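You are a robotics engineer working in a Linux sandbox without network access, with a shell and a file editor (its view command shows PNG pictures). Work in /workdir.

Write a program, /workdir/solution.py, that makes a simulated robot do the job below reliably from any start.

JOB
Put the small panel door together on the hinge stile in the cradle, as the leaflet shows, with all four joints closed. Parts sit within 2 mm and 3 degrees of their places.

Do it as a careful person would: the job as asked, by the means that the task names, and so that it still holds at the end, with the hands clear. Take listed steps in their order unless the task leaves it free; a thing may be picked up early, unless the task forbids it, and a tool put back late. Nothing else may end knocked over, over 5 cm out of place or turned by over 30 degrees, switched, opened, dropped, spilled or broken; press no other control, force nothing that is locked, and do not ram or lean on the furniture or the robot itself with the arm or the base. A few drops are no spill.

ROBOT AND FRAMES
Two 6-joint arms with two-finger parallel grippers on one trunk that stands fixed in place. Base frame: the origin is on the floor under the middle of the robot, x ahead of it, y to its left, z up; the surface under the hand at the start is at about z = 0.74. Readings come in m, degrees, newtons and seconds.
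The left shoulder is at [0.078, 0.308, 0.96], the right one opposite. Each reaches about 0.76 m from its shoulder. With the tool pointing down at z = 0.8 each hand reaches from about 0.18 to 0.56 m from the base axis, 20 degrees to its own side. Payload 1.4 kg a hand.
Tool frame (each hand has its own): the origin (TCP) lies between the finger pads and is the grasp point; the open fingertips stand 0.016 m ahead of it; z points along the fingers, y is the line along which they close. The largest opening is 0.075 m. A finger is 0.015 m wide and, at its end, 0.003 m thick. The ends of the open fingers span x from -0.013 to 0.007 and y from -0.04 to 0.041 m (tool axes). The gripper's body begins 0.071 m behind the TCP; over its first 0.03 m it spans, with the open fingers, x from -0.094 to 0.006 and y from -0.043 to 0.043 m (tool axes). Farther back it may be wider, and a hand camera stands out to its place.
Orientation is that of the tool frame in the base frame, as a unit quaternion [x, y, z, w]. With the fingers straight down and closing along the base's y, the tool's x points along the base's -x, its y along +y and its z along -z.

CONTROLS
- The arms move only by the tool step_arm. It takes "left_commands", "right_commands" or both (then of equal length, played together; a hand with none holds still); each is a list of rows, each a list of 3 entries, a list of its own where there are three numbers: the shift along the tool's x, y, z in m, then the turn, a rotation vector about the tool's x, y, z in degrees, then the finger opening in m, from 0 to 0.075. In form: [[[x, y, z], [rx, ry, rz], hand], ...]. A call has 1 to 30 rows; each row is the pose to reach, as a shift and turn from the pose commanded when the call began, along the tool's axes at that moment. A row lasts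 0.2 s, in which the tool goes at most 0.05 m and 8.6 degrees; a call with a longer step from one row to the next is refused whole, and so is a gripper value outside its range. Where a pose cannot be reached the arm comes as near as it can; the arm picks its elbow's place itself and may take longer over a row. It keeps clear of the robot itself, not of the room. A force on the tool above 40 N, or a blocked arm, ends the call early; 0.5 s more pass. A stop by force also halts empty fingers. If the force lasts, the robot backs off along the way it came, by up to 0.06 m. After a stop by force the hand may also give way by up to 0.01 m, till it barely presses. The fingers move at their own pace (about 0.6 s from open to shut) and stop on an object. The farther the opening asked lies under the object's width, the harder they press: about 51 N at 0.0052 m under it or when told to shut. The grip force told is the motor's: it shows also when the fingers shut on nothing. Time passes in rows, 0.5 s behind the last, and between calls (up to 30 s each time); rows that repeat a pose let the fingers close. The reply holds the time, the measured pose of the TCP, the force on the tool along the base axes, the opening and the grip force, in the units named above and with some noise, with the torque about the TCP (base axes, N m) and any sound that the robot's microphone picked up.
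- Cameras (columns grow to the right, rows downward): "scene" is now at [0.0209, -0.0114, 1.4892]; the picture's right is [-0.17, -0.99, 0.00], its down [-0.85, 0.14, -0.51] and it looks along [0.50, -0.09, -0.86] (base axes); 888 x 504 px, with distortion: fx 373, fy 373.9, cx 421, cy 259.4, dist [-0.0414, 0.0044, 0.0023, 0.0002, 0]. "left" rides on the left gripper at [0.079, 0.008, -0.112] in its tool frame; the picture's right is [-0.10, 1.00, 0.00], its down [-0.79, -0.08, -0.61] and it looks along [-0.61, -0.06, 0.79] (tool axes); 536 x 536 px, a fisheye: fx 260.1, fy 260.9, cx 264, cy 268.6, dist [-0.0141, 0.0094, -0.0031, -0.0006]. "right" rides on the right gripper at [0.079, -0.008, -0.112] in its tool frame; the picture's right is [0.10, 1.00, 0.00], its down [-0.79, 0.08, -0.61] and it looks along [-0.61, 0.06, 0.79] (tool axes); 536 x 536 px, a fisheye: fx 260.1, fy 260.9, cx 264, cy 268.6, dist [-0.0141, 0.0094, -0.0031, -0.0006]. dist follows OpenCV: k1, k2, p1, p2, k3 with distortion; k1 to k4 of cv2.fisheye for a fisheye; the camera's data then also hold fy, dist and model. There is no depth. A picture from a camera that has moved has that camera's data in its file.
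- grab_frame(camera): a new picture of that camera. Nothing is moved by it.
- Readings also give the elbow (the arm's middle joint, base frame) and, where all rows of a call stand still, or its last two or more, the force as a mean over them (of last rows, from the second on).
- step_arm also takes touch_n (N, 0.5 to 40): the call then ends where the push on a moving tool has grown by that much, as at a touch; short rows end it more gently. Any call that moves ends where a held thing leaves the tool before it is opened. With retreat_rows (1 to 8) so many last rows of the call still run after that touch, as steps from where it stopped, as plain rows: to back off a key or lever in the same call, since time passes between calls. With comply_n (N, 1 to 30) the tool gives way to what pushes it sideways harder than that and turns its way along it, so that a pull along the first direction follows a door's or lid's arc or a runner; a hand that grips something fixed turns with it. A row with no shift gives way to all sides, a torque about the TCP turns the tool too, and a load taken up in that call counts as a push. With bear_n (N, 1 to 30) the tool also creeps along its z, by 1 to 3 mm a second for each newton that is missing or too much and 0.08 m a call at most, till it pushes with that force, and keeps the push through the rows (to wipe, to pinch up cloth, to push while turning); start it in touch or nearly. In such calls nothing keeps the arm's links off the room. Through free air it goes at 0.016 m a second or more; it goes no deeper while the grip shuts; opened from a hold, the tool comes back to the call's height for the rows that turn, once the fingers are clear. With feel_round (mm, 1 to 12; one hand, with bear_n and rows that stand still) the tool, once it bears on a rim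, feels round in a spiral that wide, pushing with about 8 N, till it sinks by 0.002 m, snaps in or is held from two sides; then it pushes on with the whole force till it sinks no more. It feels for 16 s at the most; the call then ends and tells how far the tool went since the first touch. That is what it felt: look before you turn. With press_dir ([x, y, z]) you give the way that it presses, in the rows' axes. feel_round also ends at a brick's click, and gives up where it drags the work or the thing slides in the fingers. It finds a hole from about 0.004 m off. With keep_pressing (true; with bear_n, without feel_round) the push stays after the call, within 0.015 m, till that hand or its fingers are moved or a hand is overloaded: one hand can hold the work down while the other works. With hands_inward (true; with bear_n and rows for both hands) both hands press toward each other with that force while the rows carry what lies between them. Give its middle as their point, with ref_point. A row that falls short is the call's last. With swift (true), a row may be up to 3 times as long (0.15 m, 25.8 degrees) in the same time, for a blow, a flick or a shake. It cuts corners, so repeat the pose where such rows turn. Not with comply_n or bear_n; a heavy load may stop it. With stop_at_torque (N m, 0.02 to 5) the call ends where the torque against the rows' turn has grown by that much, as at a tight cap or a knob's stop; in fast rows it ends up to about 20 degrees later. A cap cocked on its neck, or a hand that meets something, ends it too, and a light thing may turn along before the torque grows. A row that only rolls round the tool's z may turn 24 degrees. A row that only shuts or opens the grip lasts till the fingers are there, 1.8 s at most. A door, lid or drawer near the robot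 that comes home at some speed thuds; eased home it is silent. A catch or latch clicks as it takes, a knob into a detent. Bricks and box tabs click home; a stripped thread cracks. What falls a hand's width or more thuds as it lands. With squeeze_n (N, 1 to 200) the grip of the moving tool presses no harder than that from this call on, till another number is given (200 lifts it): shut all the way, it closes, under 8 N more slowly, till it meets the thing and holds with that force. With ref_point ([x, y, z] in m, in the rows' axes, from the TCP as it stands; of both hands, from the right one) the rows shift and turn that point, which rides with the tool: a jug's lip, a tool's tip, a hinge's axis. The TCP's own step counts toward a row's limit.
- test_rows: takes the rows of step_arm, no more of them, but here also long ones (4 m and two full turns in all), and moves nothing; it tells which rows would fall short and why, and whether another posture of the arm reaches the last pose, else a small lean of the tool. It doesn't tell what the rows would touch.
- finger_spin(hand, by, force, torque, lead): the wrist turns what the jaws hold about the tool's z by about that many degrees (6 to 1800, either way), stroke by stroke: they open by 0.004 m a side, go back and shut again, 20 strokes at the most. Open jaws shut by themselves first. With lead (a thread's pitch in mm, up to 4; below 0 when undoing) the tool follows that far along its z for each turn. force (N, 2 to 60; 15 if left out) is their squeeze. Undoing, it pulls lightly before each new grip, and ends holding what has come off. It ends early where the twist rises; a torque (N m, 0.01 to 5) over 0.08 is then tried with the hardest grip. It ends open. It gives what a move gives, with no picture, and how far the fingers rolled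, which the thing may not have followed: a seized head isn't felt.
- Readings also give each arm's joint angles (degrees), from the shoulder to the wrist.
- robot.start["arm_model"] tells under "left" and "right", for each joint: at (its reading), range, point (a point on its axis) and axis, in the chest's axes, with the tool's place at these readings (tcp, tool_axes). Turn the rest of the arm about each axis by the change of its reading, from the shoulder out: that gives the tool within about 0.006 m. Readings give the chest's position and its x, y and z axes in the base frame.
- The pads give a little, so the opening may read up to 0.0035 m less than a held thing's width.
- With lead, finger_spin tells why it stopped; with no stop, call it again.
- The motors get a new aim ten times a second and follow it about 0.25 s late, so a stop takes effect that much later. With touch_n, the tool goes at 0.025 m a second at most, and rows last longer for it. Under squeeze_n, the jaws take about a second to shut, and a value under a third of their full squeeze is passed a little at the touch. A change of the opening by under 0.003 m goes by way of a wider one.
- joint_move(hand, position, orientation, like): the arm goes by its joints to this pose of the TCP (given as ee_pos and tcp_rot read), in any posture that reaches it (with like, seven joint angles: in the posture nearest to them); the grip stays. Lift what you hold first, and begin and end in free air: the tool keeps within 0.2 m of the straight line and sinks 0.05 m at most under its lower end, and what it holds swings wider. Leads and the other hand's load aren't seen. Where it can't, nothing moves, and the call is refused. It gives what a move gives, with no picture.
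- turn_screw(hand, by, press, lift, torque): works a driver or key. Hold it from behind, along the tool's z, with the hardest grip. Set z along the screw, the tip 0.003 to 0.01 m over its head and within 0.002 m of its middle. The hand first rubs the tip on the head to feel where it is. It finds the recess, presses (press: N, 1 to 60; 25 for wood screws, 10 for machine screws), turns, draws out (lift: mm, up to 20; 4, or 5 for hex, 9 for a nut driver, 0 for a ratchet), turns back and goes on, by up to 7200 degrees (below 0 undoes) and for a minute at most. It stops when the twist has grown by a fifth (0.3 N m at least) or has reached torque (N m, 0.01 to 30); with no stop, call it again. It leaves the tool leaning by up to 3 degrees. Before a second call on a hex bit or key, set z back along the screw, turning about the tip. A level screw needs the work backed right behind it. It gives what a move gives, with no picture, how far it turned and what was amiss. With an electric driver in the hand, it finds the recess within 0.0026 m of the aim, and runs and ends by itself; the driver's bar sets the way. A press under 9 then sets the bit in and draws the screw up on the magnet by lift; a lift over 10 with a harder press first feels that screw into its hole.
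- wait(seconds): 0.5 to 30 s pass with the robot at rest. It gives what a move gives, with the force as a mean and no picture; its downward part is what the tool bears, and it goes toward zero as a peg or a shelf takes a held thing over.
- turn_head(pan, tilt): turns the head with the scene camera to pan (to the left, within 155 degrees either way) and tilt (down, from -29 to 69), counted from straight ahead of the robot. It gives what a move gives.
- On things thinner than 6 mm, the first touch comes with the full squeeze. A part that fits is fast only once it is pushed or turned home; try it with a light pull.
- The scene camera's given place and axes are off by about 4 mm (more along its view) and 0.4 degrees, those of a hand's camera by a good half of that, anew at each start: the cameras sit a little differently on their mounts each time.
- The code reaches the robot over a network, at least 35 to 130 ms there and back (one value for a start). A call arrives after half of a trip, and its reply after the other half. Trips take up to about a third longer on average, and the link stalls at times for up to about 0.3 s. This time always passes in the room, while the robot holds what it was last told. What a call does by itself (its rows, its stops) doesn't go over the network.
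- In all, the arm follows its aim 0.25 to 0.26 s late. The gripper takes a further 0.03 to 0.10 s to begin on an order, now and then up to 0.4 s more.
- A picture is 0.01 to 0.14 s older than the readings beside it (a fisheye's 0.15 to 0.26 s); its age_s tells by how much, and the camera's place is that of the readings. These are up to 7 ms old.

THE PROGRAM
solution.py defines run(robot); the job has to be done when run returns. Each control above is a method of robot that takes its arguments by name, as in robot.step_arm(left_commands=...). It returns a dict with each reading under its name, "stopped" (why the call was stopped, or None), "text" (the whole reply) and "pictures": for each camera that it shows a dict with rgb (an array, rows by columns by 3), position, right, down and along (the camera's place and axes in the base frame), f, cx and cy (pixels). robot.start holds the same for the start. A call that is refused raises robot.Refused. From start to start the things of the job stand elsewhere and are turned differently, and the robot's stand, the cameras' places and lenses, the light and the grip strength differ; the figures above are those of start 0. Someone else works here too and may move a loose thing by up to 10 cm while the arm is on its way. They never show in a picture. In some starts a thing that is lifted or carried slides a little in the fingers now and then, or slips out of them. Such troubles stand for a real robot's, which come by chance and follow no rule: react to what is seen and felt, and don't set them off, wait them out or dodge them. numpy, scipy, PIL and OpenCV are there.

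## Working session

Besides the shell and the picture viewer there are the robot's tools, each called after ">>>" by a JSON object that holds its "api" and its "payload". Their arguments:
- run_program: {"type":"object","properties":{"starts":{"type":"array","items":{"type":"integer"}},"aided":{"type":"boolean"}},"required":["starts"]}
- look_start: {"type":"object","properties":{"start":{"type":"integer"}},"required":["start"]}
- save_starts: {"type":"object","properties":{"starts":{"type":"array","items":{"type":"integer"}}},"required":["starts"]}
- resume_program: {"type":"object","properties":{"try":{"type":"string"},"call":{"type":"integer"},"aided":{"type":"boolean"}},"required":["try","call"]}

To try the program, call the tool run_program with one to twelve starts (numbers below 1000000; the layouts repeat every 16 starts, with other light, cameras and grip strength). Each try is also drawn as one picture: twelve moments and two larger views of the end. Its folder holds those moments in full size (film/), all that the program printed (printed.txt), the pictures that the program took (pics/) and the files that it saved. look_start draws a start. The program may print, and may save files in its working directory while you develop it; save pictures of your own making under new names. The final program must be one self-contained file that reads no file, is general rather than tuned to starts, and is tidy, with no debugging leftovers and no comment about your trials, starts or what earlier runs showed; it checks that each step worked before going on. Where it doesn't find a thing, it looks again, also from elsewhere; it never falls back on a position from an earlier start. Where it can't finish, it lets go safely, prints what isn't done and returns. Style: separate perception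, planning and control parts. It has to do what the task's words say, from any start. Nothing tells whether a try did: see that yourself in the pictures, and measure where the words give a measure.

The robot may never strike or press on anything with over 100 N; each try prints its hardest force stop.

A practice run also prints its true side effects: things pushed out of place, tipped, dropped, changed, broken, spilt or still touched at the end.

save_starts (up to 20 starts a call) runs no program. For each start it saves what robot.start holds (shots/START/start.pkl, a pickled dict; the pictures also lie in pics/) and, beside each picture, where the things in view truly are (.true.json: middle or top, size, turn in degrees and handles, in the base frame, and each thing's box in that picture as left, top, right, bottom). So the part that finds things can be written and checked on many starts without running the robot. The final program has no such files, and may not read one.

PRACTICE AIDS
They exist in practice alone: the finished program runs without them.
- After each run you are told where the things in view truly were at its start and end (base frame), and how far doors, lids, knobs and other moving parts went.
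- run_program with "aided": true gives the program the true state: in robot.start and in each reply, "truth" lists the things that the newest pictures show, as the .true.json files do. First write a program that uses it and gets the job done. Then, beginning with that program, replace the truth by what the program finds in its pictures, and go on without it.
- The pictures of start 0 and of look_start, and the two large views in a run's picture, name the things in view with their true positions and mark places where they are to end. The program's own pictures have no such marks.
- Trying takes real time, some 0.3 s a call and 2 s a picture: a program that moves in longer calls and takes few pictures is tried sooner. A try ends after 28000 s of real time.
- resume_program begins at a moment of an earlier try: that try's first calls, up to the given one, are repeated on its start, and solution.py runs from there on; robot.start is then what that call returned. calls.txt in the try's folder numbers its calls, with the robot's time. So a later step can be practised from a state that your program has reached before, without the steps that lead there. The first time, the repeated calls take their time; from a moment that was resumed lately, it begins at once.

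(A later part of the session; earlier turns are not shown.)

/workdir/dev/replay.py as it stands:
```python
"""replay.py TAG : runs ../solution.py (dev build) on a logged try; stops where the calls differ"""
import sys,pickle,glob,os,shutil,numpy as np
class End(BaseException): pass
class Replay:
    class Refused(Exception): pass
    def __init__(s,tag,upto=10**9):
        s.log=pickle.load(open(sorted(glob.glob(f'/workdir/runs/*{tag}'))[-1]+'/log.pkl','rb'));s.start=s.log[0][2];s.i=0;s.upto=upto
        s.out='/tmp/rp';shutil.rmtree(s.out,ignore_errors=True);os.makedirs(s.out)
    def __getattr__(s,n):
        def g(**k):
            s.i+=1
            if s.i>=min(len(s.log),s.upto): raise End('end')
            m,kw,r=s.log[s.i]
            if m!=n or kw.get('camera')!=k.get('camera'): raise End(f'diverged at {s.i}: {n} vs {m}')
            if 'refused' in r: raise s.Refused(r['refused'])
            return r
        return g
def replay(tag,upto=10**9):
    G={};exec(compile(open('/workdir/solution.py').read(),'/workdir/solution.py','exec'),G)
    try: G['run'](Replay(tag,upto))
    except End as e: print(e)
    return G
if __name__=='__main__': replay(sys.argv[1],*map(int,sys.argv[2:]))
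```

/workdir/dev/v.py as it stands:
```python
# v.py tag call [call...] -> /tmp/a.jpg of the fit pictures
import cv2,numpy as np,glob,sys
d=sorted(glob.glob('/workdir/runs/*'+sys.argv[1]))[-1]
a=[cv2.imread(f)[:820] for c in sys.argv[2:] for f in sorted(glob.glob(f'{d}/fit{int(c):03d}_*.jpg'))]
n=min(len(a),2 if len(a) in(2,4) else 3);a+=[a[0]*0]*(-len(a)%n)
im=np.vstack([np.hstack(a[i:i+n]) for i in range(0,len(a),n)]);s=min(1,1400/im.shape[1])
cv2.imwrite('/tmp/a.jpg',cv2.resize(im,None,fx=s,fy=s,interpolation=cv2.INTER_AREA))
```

```bash
cd /workdir/dev; sed -n 200,340p p8z_hands.py; cat p9_job.py
```

```text
        space.other = np.vstack(centres), np.tile(radii, len(centres))

        def merit(eyes):
            sight = directions(eyes - spot)
            return 4 * np.minimum(np.abs(np.cross(sight, own)[:, 2]), 0.75) - 12 * np.linalg.norm(eyes - spot, axis=1)

        hiders = self.sight.bodies + [Body('hand', HAND_BLOCKS, raised(arm.tool, -0.012))]
        q = viewpoint(space, watcher.q, targets, hiders, merit, 0.025, (0.12, 0.25))[1]
        if q is None:
            return []
        self.travel(watcher, q)
        watcher.settle([q], tries=1)
        note('watcher', (watcher.calibration.camera(q)[:3, 3] - spot) @ seat.axes / MM, 'own', own @ seat.axes)  #D
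        return [watcher]

    def _letting_go_height(self, arm, seat, goal, planned):
        """How far short of the goal the part has to be let go, as it now sits in the fingers, for the hand to stay off things."""
        heights = np.arange(planned, seat.guided, 3 * MM)
        tools = np.array([raised(goal, height) for height in heights]) @ inv(arm.load.T)
        gap = Space(arm.calibration, self.sight.bench, self.sight.bodies, arm.width).clearance(arm.calibration.joints(tools))
        gap = np.minimum(np.nan_to_num(gap, nan=-1), 2 * MM)
        note('  letting go', planned / MM, gap / MM)  #D
        if gap.max() < -2 * MM:
            raise Trouble(f'the {arm.side} hand is in the way of the {arm.load.name}')
        return heights[np.argmax(gap > gap.max() - MM)]

    def fit(self, part, side, seat, goal, short, opening):
        """Lowers the held part into a seat, station by station, lets go short of it by so much and backs away."""
        arm, sight = self.arms[side], self.sight
        self.purpose = side, goal @ inv(arm.load.T)
        hand = (goal @ inv(arm.load.T) @ pose(None, -0.1 * UP))[:3, 3]
        far_first = 1 if seat.entered or np.argmax(np.linalg.norm(seat.feet - hand, axis=1)) == 0 else -1

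        def station_at(heights):
            return np.outer(np.maximum(heights[::far_first], short), UP)

        def tool_at(offsets):
            return seat.pose(goal, offsets) @ inv(arm.load.T)

        def measure():
            fit = sight.look(eyes)
            for body in sight.bodies:
                if body.anchor and sight.misses(body, fit):
                    body.doubtful = True
                    raise Trouble(f'the {body.name} is no longer in its place')
            if arm.load.doubtful:
                self.check_load(arm, eyes)
            offsets = seat.offsets(arm.held.T)
            note('    feet', (offsets / MM).ravel(), 'tilt', rotvec(inv(goal) @ arm.held.T) / DEG, 'F', arm.force, tru(self, arm.held))  #D
            return offsets

        def line_up(offsets):
            for _ in range(4):
                arm.glide(tool_at(offsets))
                if np.abs(measure() - offsets)[:, :2].max() < 0.9 * MM:
                    break

        def feel_for_way(station, now, attempt):
            """Rubs the feet that are stuck to and fro under a light push, across the seat or along it."""
            stuck, across = now - station[:, 2] > 3 * MM, attempt % 2 == 0
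            resting, push = np.outer(np.maximum(station[:, 2], now - 1.5 * MM), UP), 1.5 + 0.3 * attempt
            sideways, spot = (EY if across else EX) * seat.snug, (seat.feet + np.outer(now, UP))[stuck].mean(0)
            swing, sway = np.outer(stuck | (not across), sideways) * (2.5 + 0.4 * attempt) * MM, np.sin(np.linspace(0, 4 * np.pi, 21))
            way = arm.calibration.joints(np.array([tool_at(resting + s * swing) for s in sway]))
            way += np.outer(sway, arm.effort(min(0.12 * attempt, 0.45) * push * seat.axes @ sideways, spot))
            arm.tremble(way, 2, arm.effort(-push * UP, spot))
            note('  jiggled', attempt, (seat.offsets(arm.held.T) / MM).ravel())  #D

        def lower(station):
            """Returns whether the part got down to the station without straying from the seat."""
            note('  station', station[:, 2] / MM)  #D
            for attempt in range(7):
                arm.tremble(arm.line(tool_at(station - 2 * MM * UP * (not seat.snug)), 2.5 * MM), 6)
                offsets = measure()
                now, astray = offsets[:, 2], np.abs(offsets[:, :2]).max() * seat.snug
                if (now - station[:, 2]).max() < (3 if len(eyes) == 2 and attempt < 5 else 5.5 if attempt or not seat.snug else 3) * MM:
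                    return astray < 9 * MM
                if astray > (9 if attempt < 2 else 4.5) * MM or attempt == 6:
                    return False
                if attempt % 3 == 2 and seat.snug:
                    arm.tremble(arm.line(tool_at(np.outer(now + 4 * MM, UP))), 8)
                    measure()
                feel_for_way(station, now, attempt)

        hover = station_at(seat.heights[0])
        if not seat.entered:
            rises = (0.002, 0.007, 0.012, 0.018, 0.025, 0.035)
            approach = max(rises, key=lambda rise: min(arm.calibration.room(raised(tool_at(hover), rise)), 2) + rise)
            self.go(arm, raised(tool_at(hover), approach))
        eyes = [arm] + (self._watcher(arm, seat) if seat.snug else [])
        arm.load.cov = spread(3, 3)
        measure()
        if seat.snug and arm.load.groove < -1:
            raise Trouble(f'the groove of the {part.name} faces the wrong way')
        for _ in range(3):
            if seat.snug and not seat.entered:
                line_up(hover)
                short = self._letting_go_height(arm, seat, goal, short)
            checkpoint(self, 'hover_' + part.name[0] + part.name[-1])  #D
            stations = [station_at(heights) for heights in seat.heights]
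            if all(lower(station) for station, above in zip(stations[1:], stations) if (station != above).any()):
                break
            if not seat.entered and seat.holds(arm.held.T, seat.guided):
                short = seat.offsets(arm.held.T)[:, 2].max()
                note('  LET GO EARLY')  #D
                break
            note('  AGAIN')  #D
            arm.tremble(arm.line(raised(arm.tool, (hover - seat.offsets(arm.held.T))[:, 2].max()), 3 * MM), 4)
            measure()
        else:
            arm.load.groove = min(arm.load.groove, 0.5)
            raise Trouble(f'the {part.name} does not go in')
        part.groove = arm.load.groove
        part.T, part.cov = goal, spread([0.6, 0.6, 0.6 + 0.2 * short / MM], 0.4) if seat.snug else spread([2, 2, 0.3], [0.3, 0.3, 2])
        sight.bodies.append(part)
        self._let_go(arm, opening)
        arm.settle([arm.aim - arm.bias], tries=1)
        seen = sight.confirms(part, sight.look(eyes, [part]))
        note('placed', (seat.offsets(part.T) / MM).ravel(), tru(self, part))  #D
        if not seen:
            part.doubtful = True
            raise Trouble(f'the {part.name} is not where it was put')
        part.anchor = (spread([1, 1, 0.6], [1, 1, 0.7], goal), goal) if seat.snug and seat.holds(part.T) else None

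    def press(self, side, T, force):
        """Pushes straight down with the shut fingertips, which touch at the tool pose T."""
        arm = self.arms[side]
        self.park(self.other(arm))
        arm.set_grip(0)
        self.go(arm, raised(T, 0.025))
        self.sight.look([arm])
        arm.glide(raised(T, 4 * MM))
        way, tips = arm.line(T), apply(T, 0.016 * UP)
        for share in (0.3, 0.65, 1, 0.5, 0):
            arm.tremble(way, 3, arm.effort(-share * force * UP, tips))
            note('  press', share, difference(arm.tool, T)[:3] / MM, arm.force)  #D
            way = way[-1:]
        arm.tremble(arm.line(raised(T, 0.025)), 0)


# ======================================================================================================
# The job
# ======================================================================================================

class Job:
    """Decides what to do next from what is seen, until the door is together."""

    HEAD_POSES = [(0, 56), (25, 52), (-25, 52), (0, 66), (0, 42)]
    ROUNDS, SETBACKS = 60, 20
    CLOSED, SURE = 1.3 * MM, 3.0

    def __init__(self, robot):
        self.robot, self.arms = robot, {side: Arm(robot, side) for side in SIDES}
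        self.sight = Sight(robot, self.arms)
        self.hands, self.head, self.retries = Hands(self.arms, self.sight), None, 0
        globals()['JOB'] = self  #D

    def survey(self):
        """Finds all things, from the head if it can, else with the hands' cameras."""
        sight, free = self.sight, [arm for arm in self.arms.values() if not arm.load]
        for arm in free:
            self.hands.park(arm)
        for head in self.HEAD_POSES:
            if head != self.head:
                self.robot.turn_head(pan=head[0], tilt=head[1])
                self.head = head
            sight.take_stock([sight.overview()])
            if not sight.missing():
                return
        if sight.named('cradle') and len(free) == 2:
            for spot in itertools.product((0.62, 0.4), (0, 0.25, -0.25), [TABLE_Z]):
                area = spot + np.array(list(itertools.product((-0.1, 0.1), (-0.1, 0.1), [0])))
                with contextlib.suppress(Trouble):
                    sight.take_stock(self.hands.peek(free, area, lambda eyes: 4 * directions(eyes - spot)[:, 2], (0.25, 0.35), room=0.08).views)
                if not sight.missing():
                    return
        raise Trouble(f'cannot find the {" and the ".join(sight.missing())}')

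    def calibrate(self, arm):
        """Looks at the cradle from three sides to learn how the arm differs from its readings."""
        cradle, s = self.sight.named('cradle'), SIDES[arm.side]
        for direction in ([-1, 0.5 * s, 2.5], [-0.3, 1.2 * s, 1], [-1, -0.1 * s, 0.6]):
            self.hands.peek([arm], cradle.corners, lambda eyes: 4 * directions(eyes - cradle.T[:3, 3]) @ unit(direction), (0.2, 0.33))

    def find_anew(self, part):
        """Looks at the spot from two sides and finds the part's pose afresh."""
        middle, views = part.T[:3, 3], [self.sight.scene]
        for side in (1, -1):
            slant = unit(UP + 0.8 * side * unit(np.cross(UP, part.T[:3, part.shape.bounds[1].argmax()]) + 1e-3 * EX))
            fit = self.hands.peek(self.arms.values(), part.corners, lambda eyes: 4 * directions(eyes - middle) @ slant, (0.17, 0.26), room=0.03)
            views = fit.views + views
        found = self.sight.discover(part.name, views, (middle, 0.12))
        if found is None:
            raise Trouble(f'the {part.name} was lost from sight')
        found.doubtful = False
        return found

    def find_groove(self, part):
        """Looks at a part's narrow faces until it is clear which is grooved. Returns whether it lies as it was thought to."""
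        for face in (1, -1) * (part.shape in GROOVE_AXES):
            normal, middle = face * part.groove_frame[:3, 0], apply(part.groove_frame, 0.0235 * face * EX)
            if normal[2] > -0.5 and abs(part.groove) < self.SURE:
                targets = apply(part.groove_frame, [(0.0235 * face, 0, z) for z in np.linspace(-0.05, 0.05, 9)])
                fit = self.hands.peek(self.arms.values(), targets, lambda eyes: 0.9 * (eyes - middle) @ normal / ((eyes - middle) ** 2).sum(1),
                                      (0.11, 0.2), [part])
                if not self.sight.confirms(part, fit):
                    return False
        return True

    def inspect(self, part):
        """Looks closely at a loose part until its stance and its grooved side are clear."""
        try:
            if part.doubtful or not self.find_groove(part):
                part = self.find_anew(part)
                self.find_groove(part)
        except Trouble:
            self.sight.forget(part.name)
            raise
        part.face_groove()
        if part.shape is not PANEL: note('groove', part.name, round(part.groove, 1), 'true', true_groove(self, part))  #D

    def next_task(self):
        """The parts that may go in next, their seats, and the later parts that are in the door too early, topmost first."""
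        cradle, task, above = self.sight.named('cradle').T, ([], [], {}), {}
        for shape, ends in ((STILE, (0,)), (PANEL, (0,)), (RAIL, (-1, 1))):
            loose, seats, entered = [body for body in self.sight.bodies + self.sight.loads() if body.shape is shape], [], {}
            for seat in (Seat.in_door(shape, cradle, end) for end in ends):
                part = next((part for part in loose if part in self.sight.bodies and seat.holds(part.T, seat.top - 8 * MM)), None)
                if part:
                    loose.remove(part)
                    entered[part] = seat
                else:
                    seats.append(seat)
            proud = [part for part, seat in entered.items() if shape is not STILE and not seat.holds(part.T)]
            if proud and not above and not self.sight.loads():
                task = proud[:1], [entered[proud[0]].rest_of_way(proud[0].T)], {}
            elif seats:
                task = loose, seats, above
            above = {**above, **entered}
        return task

    def calibrations(self):
        for arm in self.arms.values():
            arm.calibration.correct()
        return {side: arm.calibration for side, arm in self.arms.items()}

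    def planner(self, part, seats):
        holder = next(((arm.side, Grip(inv(arm.load.T), arm.girth, 0)) for arm in self.arms.values() if arm.load), None)
        return Planner(self.calibrations(), self.sight.bench, self.sight.besides(part), part, seats, holder, self.hands.mishaps)

    def close_joints(self):
        """Measures how high each end of the plain stile stands over its place, and presses it home where it is proud."""
        stile, cradle = self.sight.named('stile'), self.sight.named('cradle')
        seat, middle = Seat.in_door(STILE, cradle.T), apply(cradle.T, 0.06 * UP)
        targets, front = apply(cradle.T, list(itertools.product((-0.14, 0.14), [-0.01], (-0.02, 0.15)))), unit(0.35 * UP - cradle.T[:3, 1])
        for force in (8, 12, 16, 20, 0):
            stile.cov = spread([8, 4, 12], [4, 7, 3], cradle.T) if stile.doubtful else spread([1.5, 1.5, 3], 1.2)
            fit = self.hands.peek(self.arms.values(), targets, lambda eyes: 5 * directions(eyes - middle) @ front, (0.18, 0.26), [stile])
            heights = seat.offsets(stile.T)[:, 2]
            note('JOINTS', heights / MM, fit.support(stile), tru(self.hands, stile))  #D
            stile.doubtful = not self.sight.confirms(stile, fit)
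            if stile.doubtful or not seat.holds(stile.T, seat.top - 8 * MM):
                raise Trouble('the stile is not seen in its place on top of the door')
            if heights.max() < self.CLOSED:
                return
            if force:
                spot = apply(stile.T @ inv(seat.nearest(stile.T)) @ seat.home, [0.09 * (2 * heights.argmax() - 1), 0, 0.0225])
                self.hands.press(*pressing(self.calibrations(), self.sight.bench, self.sight.bodies, spot), force)
        raise Trouble(f'a joint is still open by {heights.max() / MM:.1f} mm')

    def put_down(self, part, rise=RISE):
        steps = self.planner(part, []).put_down(rise)
        if not steps:
            raise Trouble(f'there is no place to put the {part.name} down')
        self.hands.follow(part, steps)

    def advance(self):
        """Brings one part to its place, or a step nearer to it. Returns whether the door is together."""
        self.survey()
        for arm in reversed(self.arms.values()):
            if len(arm.calibration.postures) < 2 and not self.sight.loads():
                self.calibrate(arm)
        for part in self.sight.bodies + [arm.load for arm in self.arms.values() if arm.load]:
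            part.face_groove()
        held = next(iter(self.sight.loads()), None)
        parts, seats, in_the_way = self.next_task()
        if parts and not held and not seats[0].entered:
            for part in parts:
                self.inspect(part)
            parts, seats, in_the_way = self.next_task()
        if not parts and not held:
            self.close_joints()
            return True
        if held:
            self.retries += 1
            wanted = self.retries % 3 and not in_the_way and any(part.name == held.name for part in parts)
            steps = wanted and self.planner(held, seats).plan().steps
            note('HOLDING', held.name, bool(steps))  #D
            self.hands.follow(held, steps) if steps else self.put_down(held)
            return False
        self.retries = 0
        for part, seat in in_the_way.items():
            note('TAKING OUT', part.name)  #D
            self.put_down(part, seat.top + 5 * MM)
            return False
        parts = [part for part in parts if not lies_under(part, self.sight.besides(part))] or parts
        plans = [(self.planner(part, seats).plan(), part) for part in parts]
        plans = [(plan, part) for plan, part in plans if plan.steps]
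        if not plans:
            parts[0].doubtful = True
            raise Trouble(f'found no way to bring the {parts[0].name} to its place')
        plan, part = min(plans, key=lambda option: option[0].merit)
        note('PLAN', part.name, say(plan, part, self.sight.named('cradle').T))  #D
        self.hands.follow(part, plan.steps)
        checkpoint(self, f'done{_calls()}')  #D
        return False

    def recover(self):
        """Gets the hands clear after a step went wrong."""
        for arm in sorted(self.arms.values(), key=lambda arm: bool(arm.load)):
            arm.synchronise()
            with contextlib.suppress(Trouble, self.robot.Refused):
                self.hands.withdraw(arm)
                if arm.load:
                    self.hands.look_over(arm)

    def attempt(self):
        """Works on until the door is together or too much has gone wrong. Returns whether it is together."""
        setbacks = 0
        for _ in range(self.ROUNDS):
            try:
                if self.advance():
                    return True
            except (Trouble, self.robot.Refused) as trouble:
                note('TROUBLE', trouble)  #D
                print(f'Setback: {trouble}.')
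                self.recover()
                setbacks += 1
                if setbacks > 7: return False  #D
                if setbacks > self.SETBACKS:
                    break
        return False

    def retire(self):
        """Leaves whatever is still in a hand on the bench, and takes the hands away."""
        for load in self.sight.loads():
            try:
                self.put_down(load)
            except (Trouble, self.robot.Refused):
                self.recover()
        for arm in self.arms.values():
            with contextlib.suppress(Trouble, self.robot.Refused):
                if arm.load:
                    self.hands.set_down_here(arm)
                self.hands.park(arm)

    def left_undone(self):
        if not self.sight.named('cradle'):
            return 'the cradle was not found, so nothing is fitted'
        seats = [Seat.in_door(shape, self.sight.named('cradle').T, end) for shape, end in ((RAIL, -1), (RAIL, 1), (PANEL, 0), (STILE, 0))]
        loose = [name for name in ('rail 1', 'rail 2', 'panel', 'stile')
                 if not (part := self.sight.named(name)) or not any(seat.holds(part.T) for seat in seats)]
        return f'not in place: {", ".join(loose)}' if loose else 'the joints were not seen to be closed'

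    def work(self):
        for arm in self.arms.values():
            arm.synchronise()
            with contextlib.suppress(Trouble, self.robot.Refused):
                arm.play([PARKED])
        done = self.attempt()
        self.retire()
        print('The door is together and its joints are closed.' if done else f'The door is not finished; {self.left_undone()}.')


def run(robot):
    Job(robot).work()
```

```bash
cd /workdir/dev; cat n.sh; ls ../runs | grep ^031; W=170 ./n.sh 031_start186 'TROUBLE|PLAN|groove|look' | head -40
```

```text
#!/bin/bash
# n.sh tag [pattern] [from] [to]
d=$(ls -d /workdir/runs/*$1 | tail -1)
awk -F'[][]' -v a=${3:-0} -v b=${4:-9999} '$2+0>=a && $2+0<=b' $d/notes.txt | grep -E "${2:-PLAN|TROUB|STOP|REFUS|HOLD|placed|JOINT}" | cut -c1-${W:-150}
031_start177
031_start180
031_start181
031_start183
031_start184
031_start185
031_start186
031_start187
031_start188
031_start191
031_start204
031_start216
[10] look ['r'] ['[-1.7 -1.5  3.2 -0.8  0.4  2. ]'] ce:0.68/338 pt:0.55/82 pl:0.60/78 se:0.67/70 rt:0.84/72 r1:0.66/111 r2:0.47/49
[13] look ['r'] ['[-1.6 -4.8  0.6  0.2 -0.7 -0.4]'] ce:0.57/279 pt:0.67/8 pl:0.80/42 rt:0.74/44 r1:0.71/93 r2:0.34/24
[16] look ['r'] ['[ 0.6 -0.6 -0.1 -0.4  0.1  0.1]'] ce:0.67/340 pt:0.60/46 pl:0.53/52 rt:0.84/80 r1:0.73/160 r2:0.35/60
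[20] look ['l'] ['[ 7.6 -5.8  1.4  1.5  1.5  2.6]'] ce:0.63/375 pt:0.60/42 pl:0.47/55 se:0.66/8 rt:0.78/101 r1:0.33/102 r2:0.36/58
[23] look ['l'] ['[-0.2 -3.1  2.1  0.1  0.4 -0. ]'] ce:0.56/325 pt:0.59/25 pl:0.50/60 se:0.71/17 rt:0.84/51 r1:0.42/112 r2:0.53/83
[26] look ['l'] ['[-1.   0.1  2.1  0.   0.4  0.2]'] ce:0.61/322 pt:0.51/33 pl:0.51/45 se:0.70/23 rt:0.83/46 r1:0.38/112 r2:0.33/58
[30] look ['r'] ['[-1.2 -4.2 -0.8 -0.1  0.   0. ]'] ce:0.49/315 rt:0.49/46 r1:0.59/303
[34] look ['l'] ['[-3.3  0.3  2.1  0.3  0.6  0.1]'] ce:0.54/147 pt:0.67/25 pl:0.35/40 se:0.68/22 r1:0.53/140
[34] groove rail 1 3.7 true 1.0
[37] look ['l'] ['[-0.5  3.3 -0.5 -0.6  0.  -0. ]'] ce:0.62/194 rt:0.73/91 r2:0.07/96
[40] look ['l'] ['[-0.2  2.9  0.5 -0.2  0.   0.2]'] ce:0.55/153 rt:0.81/107 r2:0.06/89
[43] look ['l'] ['[ 0.9 -1.1  0.4  0.1  0.1  0. ]'] rt:0.77/60 r2:0.41/296
[43] groove rail 2 1.0 true 0.0
[43] PLAN rail 2 -1.3 drag l by [-15.   0.  15.] tilt 43 w0.055
[48] look ['l'] ['[-0.4 -1.5 -0.7 -0.1 -0.1 -0.3]'] ce:0.66/289 rt:0.80/76 r2:0.65/149
[54] look ['l'] ['[ 0.6 -0.3 -1.3  0.1 -0.3  0.1]'] ce:0.70/343 rt:0.80/83 r2:0.65/150
[56] groove rail 1 3.7 true 1.0
[59] look ['l'] ['[-0.2 -0.9 -0.4  0.1 -0.2 -0. ]'] rt:0.75/3 r2:0.76/218
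[59] groove rail 2 2.3 true -0.0
[59] PLAN rail 2 -1.3 drag l by [-15.  15.  15.] tilt 43 w0.055
[64] look ['l'] ['[-0.4 -0.5  0.1 -0.   0.  -0.2]'] ce:0.68/274 rt:0.79/77 r2:0.68/149
[69] look ['l'] ['[-1.2 -0.2 -1.   0.1  0.5  0. ]'] ce:0.69/306 rt:0.79/94 r2:0.61/144
[71] groove rail 1 3.7 true 1.0
[74] look ['l'] ['[-0.4 -0.9 -0.5  0.  -0.1 -0.1]'] rt:0.79/17 r2:0.76/183
[74] groove rail 2 3.6 true -0.0
[74] PLAN rail 2 -1.4 drag l by [  0. -15.  15.] tilt 43 w0.055
[79] look ['l'] ['[-0.7 -0.6 -0.2 -0.1  0.1 -0.2]'] ce:0.68/276 rt:0.80/76 r2:0.68/149
[85] look ['l'] ['[-0.  -0.5 -0.6 -0.1  0.  -0.1]'] ce:0.75/320 rt:0.79/79 r2:0.68/149
[87] groove rail 1 3.7 true 1.0
[87] groove rail 2 3.9 true -0.0
[87] PLAN rail 2 -1.3 drag l by [-0. 15. 15.] tilt 32 w0.055
[92] look ['l'] ['[ 0.  -0.2  0.2 -0.1  0.1 -0.2]'] ce:0.75/306 rt:0.79/77 r2:0.73/153
[98] look ['l'] ['[ 0.2 -0.1 -0.5 -0.  -0.  -0. ]'] ce:0.77/320 rt:0.80/91 r2:0.71/140
[100] groove rail 1 3.7 true 1.0
[100] groove rail 2 4.3 true -0.0
[100] PLAN rail 2 -1.5 drag l by [-30. -15.   0.] tilt 39 w0.055
[105] look ['l'] ['[-0.4 -0.9 -1.   0.1 -0.2 -0.1]'] ce:0.78/244 rt:0.78/70 r2:0.71/149
[111] look ['l'] ['[ 0.3 -0.1  0.2 -0.1  0.4 -0.1]'] ce:0.52/408 rt:0.79/87 r2:0.00/84
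[111] TROUBLE the rail 2 is not where it was
[117] groove rail 1 3.7 true 1.0
```

```bash
cd /workdir/dev; cat p6z_sight.py
```

```text
class Sight:
    """Keeps the poses of the things on the bench, of the hands and of what they hold up to date."""

    def __init__(self, robot, arms):
        self.robot, self.arms = robot, arms
        self.bodies, self.bench, self.scene, self.tints, self.stocked = [], None, None, {}, False
        self.refuted = []

    def named(self, name):
        return next((body for body in self.bodies if body.name == name), None)

    def besides(self, *excluded):
        return [body for body in self.bodies if body not in excluded]

    def take(self, camera):
        """A new view in which the arms are masked."""
        view = View(self.robot.grab_frame(camera=camera)['pictures'][camera], self.tints.get(camera))
        self.tints[camera], view.arm = view.tint, self.arms.get(camera)
        if view.arm:
            view.q = joints(camera, view.read @ inv(camera_mount(camera)))
            view.T = view.arm.calibration.camera(view.q)
            view.cover([view.image_of(apply(inv(camera_mount(camera)), wire(piece))) for piece in hand_outline(view.arm.width)], 3)
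        return view

    def mask_arms(self, view):
        shell = Rotation.random(40, random_state=0).apply(EX)
        for arm in self.arms.values():
            if arm is not view.arm:
                centres, radii = (np.concatenate(v) for v in zip(arm.links(), (apply(arm.tool, CAMERA_BALLS[:, :3]), CAMERA_BALLS[:, 3])))
                pieces = [apply(arm.tool, wire(piece)) for piece in hand_outline(arm.width)] + list(centres[:, None] + radii[:, None, None] * shell)
                ahead = [(piece - view.T[:3, 3]) @ view.T[:3, 2] > 0.01 for piece in pieces]
                view.cover([view.project(piece[keep]) for piece, keep in zip(pieces, ahead) if keep.sum() > 3], 4)
        return view

    def loads(self):
        return [arm.held for arm in self.arms.values() if arm.load]

    def overview(self):
        """A new view from the head, set in line with what is known."""
        self.scene = self.mask_arms(self.take('scene'))
        if self.bench is None:
            self.bench = Bench(self.scene)
        Fit([self.scene], self._landmarks()).loosen(self.scene, spread(4, 0.4)).solve()
        return self.scene

    def discover(self, name, views, near=None):
        """Searches the views for a thing. If it is there, that replaces what was known of it."""
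        old, filled = self.named(name), name == 'panel rest' and not self.stocked
        known = self.besides(old) + self.loads()
        body = find(name, FULL_REST if filled else THINGS[name], views, known, self.bench, near, self.refuted)
        note('discover', name, body and (np.round(body.dbg, 2).tolist(), body.T[:3, 3] / MM, body.T[2, :3] * 10))  #D
        if body is None:
            return None
        body.shape = LEAFLET_STAND if name == 'leaflet' else THINGS[name]
        if name == 'cradle':
            body.T = frame([*body.T[:2, 3], STANCES[CRADLE][0][2, 3]], UP, body.T[:3, 1] * np.sign(body.T[0, 1]))
        self.bodies = self.besides(old) + [body]
        if filled:
            self.stocked = True
            self.bodies += [Body(part, THINGS[part], body.T @ pose(None, SLOTS[THINGS[part]]), spread([4, 2, 0.5], [1.5, 0.3, 1], body.T))
                            for part in ('panel', 'stile')]
        return body

    def forget(self, name):
        """Gives up a thing that a closer look has not borne out."""
        body = self.named(name)
        self.refuted.append(body.T[:3, 3])
        self.bodies.remove(body)

    def missing(self):
        return [name for name in THINGS if not self.named(name) and name not in [load.name for load in self.loads()]]

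    def take_stock(self, views):
        """Drops what is no longer where it was, and searches the views for all that is missing."""
        shares = {body: agreement(views[0], body, self.bodies + self.loads()) for body in self._landmarks(self.named('cradle'))}
        note('stock', ' '.join(f'{b.name}:{s:.2f}' for b, s in shares.items()))  #D
        doubted = [body for body, share in shares.items() if share < 0.7]
        self.bodies = self.besides(*doubted)
        for name in THINGS:
            if name in self.missing() and (self.stocked or name not in ('panel', 'stile')):
                self.discover(name, views)
        self.bodies += [body for body in doubted if shares[body] > 0.45 and not self.named(body.name)]

    def confirms(self, body, fit):
        """Whether the pictures of a fit show the body where it is thought to be."""
        support, count = fit.support(body)
        share = min(agreement(view, body, fit.all) for view in fit.views)
        note('  confirms', body.name, round(support, 2), count, round(share, 2))  #D
        return share > (0.6 if support > 0.5 else 0.75) and (support > (0.1 if body.shape is PANEL else 0.25) or count < 12)

    @staticmethod
    def misses(body, fit):
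        """Whether much of a body should show in the pictures of a fit and next to nothing of it does."""
        support, count = fit.support(body)
        return support < 0.06 and count > 80

    def _landmarks(self, *excluded):
        return [body for body in self.besides(*excluded) if body.shape is not LEAFLET_STAND]

    def _follow_slip(self, arm, body, views, others):
        """Sets a held body where the views show it, in case it has slid or pivoted between the pads."""
        axes, expected = np.kron(np.eye(2), arm.tool[:3, :3]), body.T
        lever, cov = axes @ np.block([[np.eye(3), -skew(arm.load.T[:3, 3])], [np.zeros((3, 3)), np.eye(3)]]), axes @ body.cov @ axes.T
        near = Fit(views, [body], others).loosen(body, cov).solve((3, 1.5))
        trials = [(near.worth() + 5, body.T, cov)]
        edge_on = body.shape is PANEL and all(abs(unit(view.T[:3, 3] - body.T[:3, 3]) @ body.T[:3, 1]) < 0.25 for view in views)
        for slide, pivot in ((9, 2), (5, 15)) * (near.weakest(body) < 0.5 and not edge_on):
            body.T, wide = expected, cov + lever @ spread([slide, 1, slide], [1, pivot, 1]) @ lever.T
            trials.append((align(body, wide, views, [body], others), body.T, wide))
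        _, body.T, body.cov = max(trials, key=lambda trial: trial[0])

    def find_load(self, arm, watcher):
        """Finds with the watcher's camera how a part sits in the arm's hand, however far it has slid or pivoted."""
        load = arm.load
        load.cov = spread(3, 3)
        fit = self.look([arm, watcher])
        before, support = (load.T, load.doubtful), fit.support(fit.bodies[-1])[0]
        found = inv(arm.tool) @ find_held(arm.held, arm.tool, fit.views[1], self.bodies, self.bench)
        if np.dot(apart(found, load.T), [1, 0.1]) > 3 * MM:
            load.T, load.cov = found, spread(3, 3)
            fit = self.look([arm, watcher])
            note('find_load', difference(load.T, before[0]) / ([MM] * 3 + [DEG] * 3), load.doubtful, support, fit.support(fit.bodies[-1]))  #D
            if load.doubtful or fit.support(fit.bodies[-1])[0] < 1.15 * support:
                load.T, load.doubtful = before

    def look(self, arms, unsure=()):
        """Takes a picture with each of the arms' cameras and fits everything in them. Returns the fit."""
        views, priors = [self.take(arm.side) for arm in arms], {}
        for view in views:
            calibration = view.arm.calibration
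            local = calibration.local
            priors[view] = calibration.doubt(view.q), inv(local) @ view.T
            self.mask_arms(view)
            align(view, priors[view][0], [view], self._landmarks(*unsure), [*unsure, *self.loads()], priors[view][1])
        held = {view: view.arm.load.at(view.T @ inv(view.arm.calibration.mount) @ view.arm.load.T) for view in views if view.arm.load}
        things = self._landmarks() + list(held.values())
        others = [body for body in self.bodies if body not in things] + [arm.held for arm in self.arms.values() if arm.load and arm not in arms]
        before = {body: body.T for body in things}
        for body in unsure:
            align(body, body.cov, views, [body], [b for b in things + others if b is not body])
        for view, body in held.items():
            self._follow_slip(view.arm, body, views, [b for b in things + others if b is not body])
        fit = Fit(views, things, others)
        for view in views:
            fit.loosen(view, *priors[view])
        for body in self._landmarks(self.named('cradle')):
            fit.loosen(body, *(body.anchor if body.anchor and body not in unsure else (body.cov, before[body])))
        for view, body in held.items():
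            fit.loosen(body, body.cov, inv(view.arm.calibration.mount) @ view.arm.load.T, view)
        fit.solve((2, 1.2, 0.8))
        for body in self._landmarks(self.named('cradle')):
            if fit.support(body)[0] > 0.3:
                body.cov = fit.covariance(body) + spread(0.7, 0.3)
            else:
                body.T = before[body]
        for view in views:
            view.arm.calibration.learn(view.q, view.T, fit.covariance(view))
        for view, body in held.items():
            load = view.arm.load
            load.cov, load.doubtful = spread(1.2, 0.8), not self.confirms(body, fit) or fit.weakest(body) < 0.15
            if not load.doubtful:
                load.T = view.arm.calibration.mount @ inv(view.T) @ body.T
        for body, kept in [(body, body) for body in self.bodies] + [(body, view.arm.load) for view, body in held.items()]:
            if body.shape in GROOVE_AXES and fit.support(body)[0] > 0.4:
                kept.groove = np.clip(kept.groove + sum(groove_evidence(view, body, fit.all) for view in views), -6, 6)
        dump_faces(self, fit)  #D
        note('look', [a.side[0] for a in arms], [f'{difference(v.T, priors[v][1]) / ([MM] * 3 + [DEG] * 3)}' for v in views], ' '.join(f'{b.name[:1] + b.name[-1]}:{fit.support(b)[0]:.2f}/{fit.support(b)[1]}' for b in things if fit.support(b)[1]))  #D
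        snap(fit)  #D
        return fit
```

```bash
cd /workdir/dev; cat trk.py; python trk.py 031_start186 'rail 2' 0 160 | head -40; W=170 ./n.sh 031_start186 'TROUBLE|PLAN|placed' ; python v.py 031_start186 43 48 54 105 111
```

```text
"""trk.py tag name : prints the calls at which a thing's true place changed"""
import sys,pickle,glob,numpy as np
L=pickle.load(open(sorted(glob.glob('/workdir/runs/*'+sys.argv[1]))[-1]+'/log.pkl','rb'));seen=[]
lo,hi=(map(int,sys.argv[3:5]) if sys.argv[3:] else (0,9999))
for i,(n,k,r) in enumerate(L):
    T=r.get('truth',[]);T=T if isinstance(T,list) else T['things']
    for t in T:
        if sys.argv[2] in t['name'] and 'rest' not in t['name'] and all(np.linalg.norm(np.array(t['centre'])-s)>.004 for s in seen):
            seen.append(t['centre'])
            if lo<=i<=hi: print(i,n,t['centre'],t['yaw'],t['tilt'])
[43] PLAN rail 2 -1.3 drag l by [-15.   0.  15.] tilt 43 w0.055
[59] PLAN rail 2 -1.3 drag l by [-15.  15.  15.] tilt 43 w0.055
[74] PLAN rail 2 -1.4 drag l by [  0. -15.  15.] tilt 43 w0.055
[87] PLAN rail 2 -1.3 drag l by [-0. 15. 15.] tilt 32 w0.055
[100] PLAN rail 2 -1.5 drag l by [-30. -15.   0.] tilt 39 w0.055
[111] TROUBLE the rail 2 is not where it was
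[123] PLAN rail 2 -1.5 drag l by [-0. 30. 15.] tilt 39 w0.055
[142] PLAN rail 2 -1.6 drag l by [-30.  15.  -0.] tilt 32 w0.055
[155] PLAN rail 2 -0.7 take l w45/73 at[  0  13 -19] tilt22; fit l x-0.1 z[ 0  9 -4] short 0
[196] placed [0.7 0.1 0.2 0.7 0.1 0.2] est-true [ 1.4 -0.5  0.2] tilt 180
[200] PLAN rail 1 -0.6 take r w45/73 at[  0 -13  -3] tilt22; fit r x0.1 z[ 0  9 -4] short 0
[243] placed [ 0.1 -0.1  0.7  0.1 -0.1  0.7] est-true [0.6 0.1 0.7] tilt 0
[246] PLAN panel -0.8 take r w6/34 at[-38   0  58] tilt59; fit r x0.0 z[-9  0 -5] short 0
[302] placed [0. 0. 0. 0. 0. 0.] est-true [2. 0. 1.] tilt 0
[305] PLAN stile -0.3 take r w19/47 at[-29   0  18] tilt60; fit r x0.0 z[-9  0 -5] short 0
[367] placed [ 0.4 -0.2  0.8  0.4  1.2  0.6] est-true [1.5 0.4 1.2] tilt 180
```

View /tmp/a.jpg

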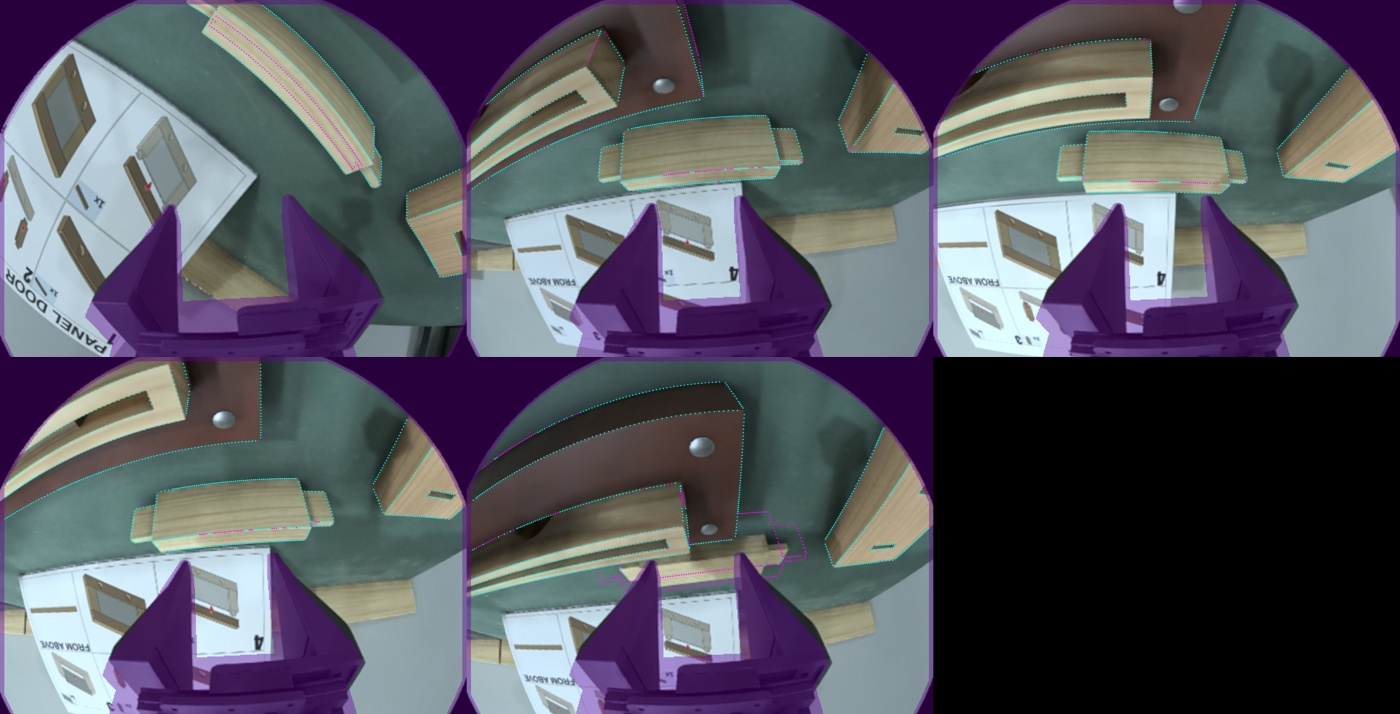

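```bash
cd /workdir/dev; python - <<'E'
import pickle,numpy as np
L=pickle.load(open('/workdir/runs/031_start186/log.pkl','rb'))
last={}
for i,(n,k,r) in enumerate(L[:200]):
    T=r.get('truth',[]);T=T if isinstance(T,list) else T['things']
    for t in T:
        key=t['name']
        if i==0: print(t['name'],t['centre'],t['yaw'],t.get('tilt'),t.get('size'))
        if 'rail' in key:
            c=(tuple(np.round(t['centre'],3)),t['yaw'],t['tilt'])
            if c not in last:
                last[c]=1; print(i,n,key,c)
E
```

```text
door rail [0.604, 0.14, 0.762] 67.0 90 [0.045, 0.019, 0.154]
0 start door rail ((np.float64(0.604), np.float64(0.14), np.float64(0.762)), 67.0, 90)
door rail [0.373, -0.05, 0.749] -128.0 90 [0.045, 0.019, 0.154]
0 start door rail ((np.float64(0.373), np.float64(-0.05), np.float64(0.749)), -128.0, 90)
plywood panel [0.522, -0.281, 0.81] -22.0 0 [0.204, 0.006, 0.124]
plain stile [0.492, -0.355, 0.78] -22.0 180 [0.28, 0.019, 0.045]
hinge stile [0.5, -0.01, 0.774] -90.0 0 [0.28, 0.019, 0.045]
panel rest [0.507, -0.318, 0.755] -22.0 0 [0.12, 0.15, 0.03]
rail rest [0.534, 0.3, 0.755] -87.0 0 [0.09, 0.15, 0.03]
0 start rail rest ((np.float64(0.534), np.float64(0.3), np.float64(0.755)), -87.0, 0)
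50 step_arm door rail ((np.float64(0.604), np.float64(0.14), np.float64(0.762)), -9.0, 90)
51 step_arm door rail ((np.float64(0.604), np.float64(0.14), np.float64(0.762)), 145.0, 90)
52 step_arm door rail ((np.float64(0.6), np.float64(0.141), np.float64(0.764)), -5.0, 90)
53 step_arm door rail ((np.float64(0.604), np.float64(0.14), np.float64(0.762)), 175.0, 90)
66 step_arm door rail ((np.float64(0.604), np.float64(0.14), np.float64(0.762)), -4.0, 90)
67 step_arm door rail ((np.float64(0.596), np.float64(0.141), np.float64(0.764)), -5.0, 90)
68 step_arm door rail ((np.float64(0.605), np.float64(0.141), np.float64(0.762)), 175.0, 90)
82 step_arm door rail ((np.float64(0.605), np.float64(0.141), np.float64(0.762)), -5.0, 90)
83 step_arm door rail ((np.float64(0.609), np.float64(0.134), np.float64(0.762)), 36.0, 90)
84 step_arm door rail ((np.float64(0.609), np.float64(0.134), np.float64(0.762)), 177.0, 90)
94 step_arm door rail ((np.float64(0.609), np.float64(0.133), np.float64(0.762)), 177.0, 90)
95 step_arm door rail ((np.float64(0.609), np.float64(0.133), np.float64(0.762)), 0.0, 90)
96 step_arm door rail ((np.float64(0.614), np.float64(0.134), np.float64(0.762)), 28.0, 90)
97 step_arm door rail ((np.float64(0.614), np.float64(0.134), np.float64(0.762)), 179.0, 90)
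108 step_arm door rail ((np.float64(0.614), np.float64(0.134), np.float64(0.762)), 0.0, 90)
109 step_arm door rail ((np.float64(0.612), np.float64(0.134), np.float64(0.749)), -1.0, 90)
132 step_arm door rail ((np.float64(0.61), np.float64(0.152), np.float64(0.749)), 1.0, 90)
151 step_arm door rail ((np.float64(0.586), np.float64(0.164), np.float64(0.749)), 1.0, 90)
169 step_arm door rail ((np.float64(0.587), np.float64(0.164), np.float64(0.752)), 1.0, 90)
170 step_arm door rail ((np.float64(0.584), np.float64(0.164), np.float64(0.776)), 2.0, 90)
172 step_arm door rail ((np.float64(0.499), np.float64(0.105), np.float64(0.917)), -90.0, 180)
173 step_arm door rail ((np.float64(0.498), np.float64(0.106), np.float64(0.911)), -90.0, 179)
174 step_arm door rail ((np.float64(0.499), np.float64(0.105), np.float64(0.913)), -90.0, 180)
175 step_arm door rail ((np.float64(0.499), np.float64(0.106), np.float64(0.912)), -90.0, 180)
179 step_arm door rail ((np.float64(0.501), np.float64(0.105), np.float64(0.877)), -90.0, 179)
180 step_arm door rail ((np.float64(0.502), np.float64(0.107), np.float64(0.88)), -90.0, 179)
183 step_arm door rail ((np.float64(0.501), np.float64(0.107), np.float64(0.868)), -90.0, 180)
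186 step_arm door rail ((np.float64(0.501), np.float64(0.107), np.float64(0.858)), -90.0, 179)
189 step_arm door rail ((np.float64(0.501), np.float64(0.107), np.float64(0.852)), -90.0, 180)
192 step_arm door rail ((np.float64(0.5), np.float64(0.107), np.float64(0.852)), -90.0, 180)
```

```bash
cd /workdir/dev; ls ../runs/031_start186/*.pkl; cat d_show.py | head -70; cat rp4.py
```

```text
../runs/031_start186/faces.pkl
../runs/031_start186/log.pkl
../runs/031_start186/state_done134.pkl
../runs/031_start186/state_done153.pkl
../runs/031_start186/state_done196.pkl
../runs/031_start186/state_done243.pkl
../runs/031_start186/state_done302.pkl
../runs/031_start186/state_done367.pkl
../runs/031_start186/state_done54.pkl
../runs/031_start186/state_done69.pkl
../runs/031_start186/state_done85.pkl
../runs/031_start186/state_done98.pkl
../runs/031_start186/state_hover_pl.pkl
../runs/031_start186/state_hover_r1.pkl
../runs/031_start186/state_hover_r2.pkl
../runs/031_start186/state_hover_se.pkl
def show(view,bodies,S=2,crop=None,others=(),pad=25):
    im=view.lens['rgb'][...,::-1].copy()
    im[view.free<.5]=(im[view.free<.5]*.6+[60,0,40]).astype(np.uint8)
    im=cv2.resize(im,None,fx=S,fy=S,interpolation=cv2.INTER_CUBIC);allp=[]
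    for b in bodies:
        e=Edges(view,b,[*bodies,*others],spacing=3)
        if not len(e): continue
        e.measure(3);_,gap,w=e.residuals(.8);allp.append(e.pixels)
        for u,ww in zip(e.pixels,w):
            cv2.circle(im,tuple(np.round(((u+.5)*S-.5)*16).astype(int)),16,(255,255,0) if ww>.15 else (255,0,255),-1,cv2.LINE_AA,4)
    if crop is True and allp:
        a=np.vstack(allp);lo=np.maximum(a.min(0)-pad,0).astype(int);hi=(a.max(0)+pad).astype(int);crop=(*lo,*hi)
    if crop and crop is not True: im=im[int(crop[1]*S):int(crop[3]*S),int(crop[0]*S):int(crop[2]*S)]
    return im
def fitto(im,w,h):
    s=min(w/im.shape[1],h/im.shape[0]);return cv2.resize(im,None,fx=s,fy=s,interpolation=cv2.INTER_AREA if s<1 else cv2.INTER_CUBIC)

_NOTES=[];_SNAP=[0]
def note(*a):
    line=f'[{_calls()}] '+' '.join(str(x) for x in a)
    if _OUT:
        with open(_OUT+'/notes.txt','a') as f: f.write(line+'\n')
    else: print(line)
_calls=lambda:0
_OUT=None
def snap(fit):
    for v in fit.views:
        _SNAP[0]+=1
        cv2.imwrite(f'{_OUT or "/tmp"}/fit{_calls():03d}_{_SNAP[0]%10}.jpg',show(v,fit.bodies,2,others=[b for b in fit.all if b not in fit.bodies]))
import pickle as _pk
def checkpoint(job,label):
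    job=JOB
    names={id(v):k for k,v in globals().items() if isinstance(v,(Shape,type)) and getattr(v,'__module__','')!='builtins' and k[0]!='_' and k[0].isupper() and k!='Rotation'}
    class P(_pk.Pickler):
        def persistent_id(s,o):
            if o is job.robot: return 'robot'
            if isinstance(o,(Fit,)): return 'None'
            return names.get(id(o))
    with open(f'{_OUT}/state_{label}.pkl','wb') as f: P(f).dump(job)
    note('CHECKPOINT',label)
def restore(robot,tag,label):
    import glob
    class U(_pk.Unpickler):
        def persistent_load(s,k): return robot if k=='robot' else None if k=='None' else globals()[k]
    job=U(open(sorted(glob.glob(f'/workdir/runs/{tag}*'))[-1]+f'/state_{label}.pkl','rb')).load();globals()['JOB']=job
    return job
def truths(job):
    out=[]
    for n,k,r in JOB.robot.log[::-1][:60]:
        if 'truth' in r and n in ('grab_frame','start'): out+=r['truth'] if isinstance(r['truth'],list) else r['truth']['things']
    return out
def tru(job,b):
    """true centre of body b relative to the hinge stile, cradle axes, mm"""
    T=truths(job);name={'r':'door rail','p':'plywood panel','s':'plain stile'}[b.name[0]];C=job.sight.named('cradle').T
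    h=[t for t in T if t['name']=='hinge stile']
    if h: job._h=np.array([*h[0]['centre'][:2],.797])
    if not hasattr(job,'_h'): return ''
    for t in T:
        d=(t['centre']-job._h)@C[:3,:3];mine=apply(inv(C),b.T[:3,3])
        if t['name']==name and np.linalg.norm(d-mine)<.04: return f"est-true {(mine-d)*1e3} tilt {t['tilt']}"
    return 'no truth'
def true_groove(job,b):
    if b.shape is STILE: return tru(job,b)+f' zup {b.T[2,2]:.1f}'
    T=[t for t in truths(job) if t['name']=='door rail' and np.linalg.norm(t['centre']-b.T[:3,3])<.022]
    if not T: return 0
    T.sort(key=lambda t:np.linalg.norm(t['centre']-b.T[:3,3]))
    y=T[0]['yaw']*DEG;return np.round(np.cos(y)*b.T[0,0]+np.sin(y)*b.T[1,0])
def say(p,part,C):
    o=f'{p.merit:.1f} '
    for s in p.steps:
"""rp4.py SOL TAG name : collects the arguments of find from a replay"""
import sys,numpy as np,pickle
from replay import Replay,End
G={};exec(compile(open(sys.argv[1]).read(),'sol','exec'),G)
for k in ('checkpoint','snap','dump_faces'): G[k]=lambda *a:0
R=Replay(sys.argv[2],int(sys.argv[4]));R.out='/tmp/rp'+sys.argv[2];import os;os.makedirs(R.out,exist_ok=True);old=G['find'];out=[]
sh={id(G[k]):k for k in 'CRADLE RAIL PANEL STILE RAIL_REST PANEL_REST LEAFLET_STAND FULL_REST LEAFLET'.split()}
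def f(name,shape,views,known,bench,near=None,refuted=()):
    if name.startswith(sys.argv[3]) and 'rest' not in name and R.i>30:
        tr=[t for n,k,r in R.log[max(R.i-8,0):R.i+1] for t in (lambda T:T if isinstance(T,list) else T['things'])(r.get('truth',[])) if t['name']=={'p':'plywood panel','s':'plain stile','r':'door rail'}[name[0]]]
        out.append(dict(call=R.i,name=name,shape=sh[id(shape)],views=[{k:v for k,v in vars(view).items() if k!='arm'} for view in views],known=[(b.name,sh[id(b.shape)],b.T.copy()) for b in known],bench=vars(bench),near=near,truth=tr[-1:]))
    return old(name,shape,views,known,bench,near,refuted)
G['find']=f
try: G['run'](R)
except End as e: print(e)
pickle.dump(out,open(f'/tmp/find_{sys.argv[2]}.pkl','wb'));print(len(out))
```

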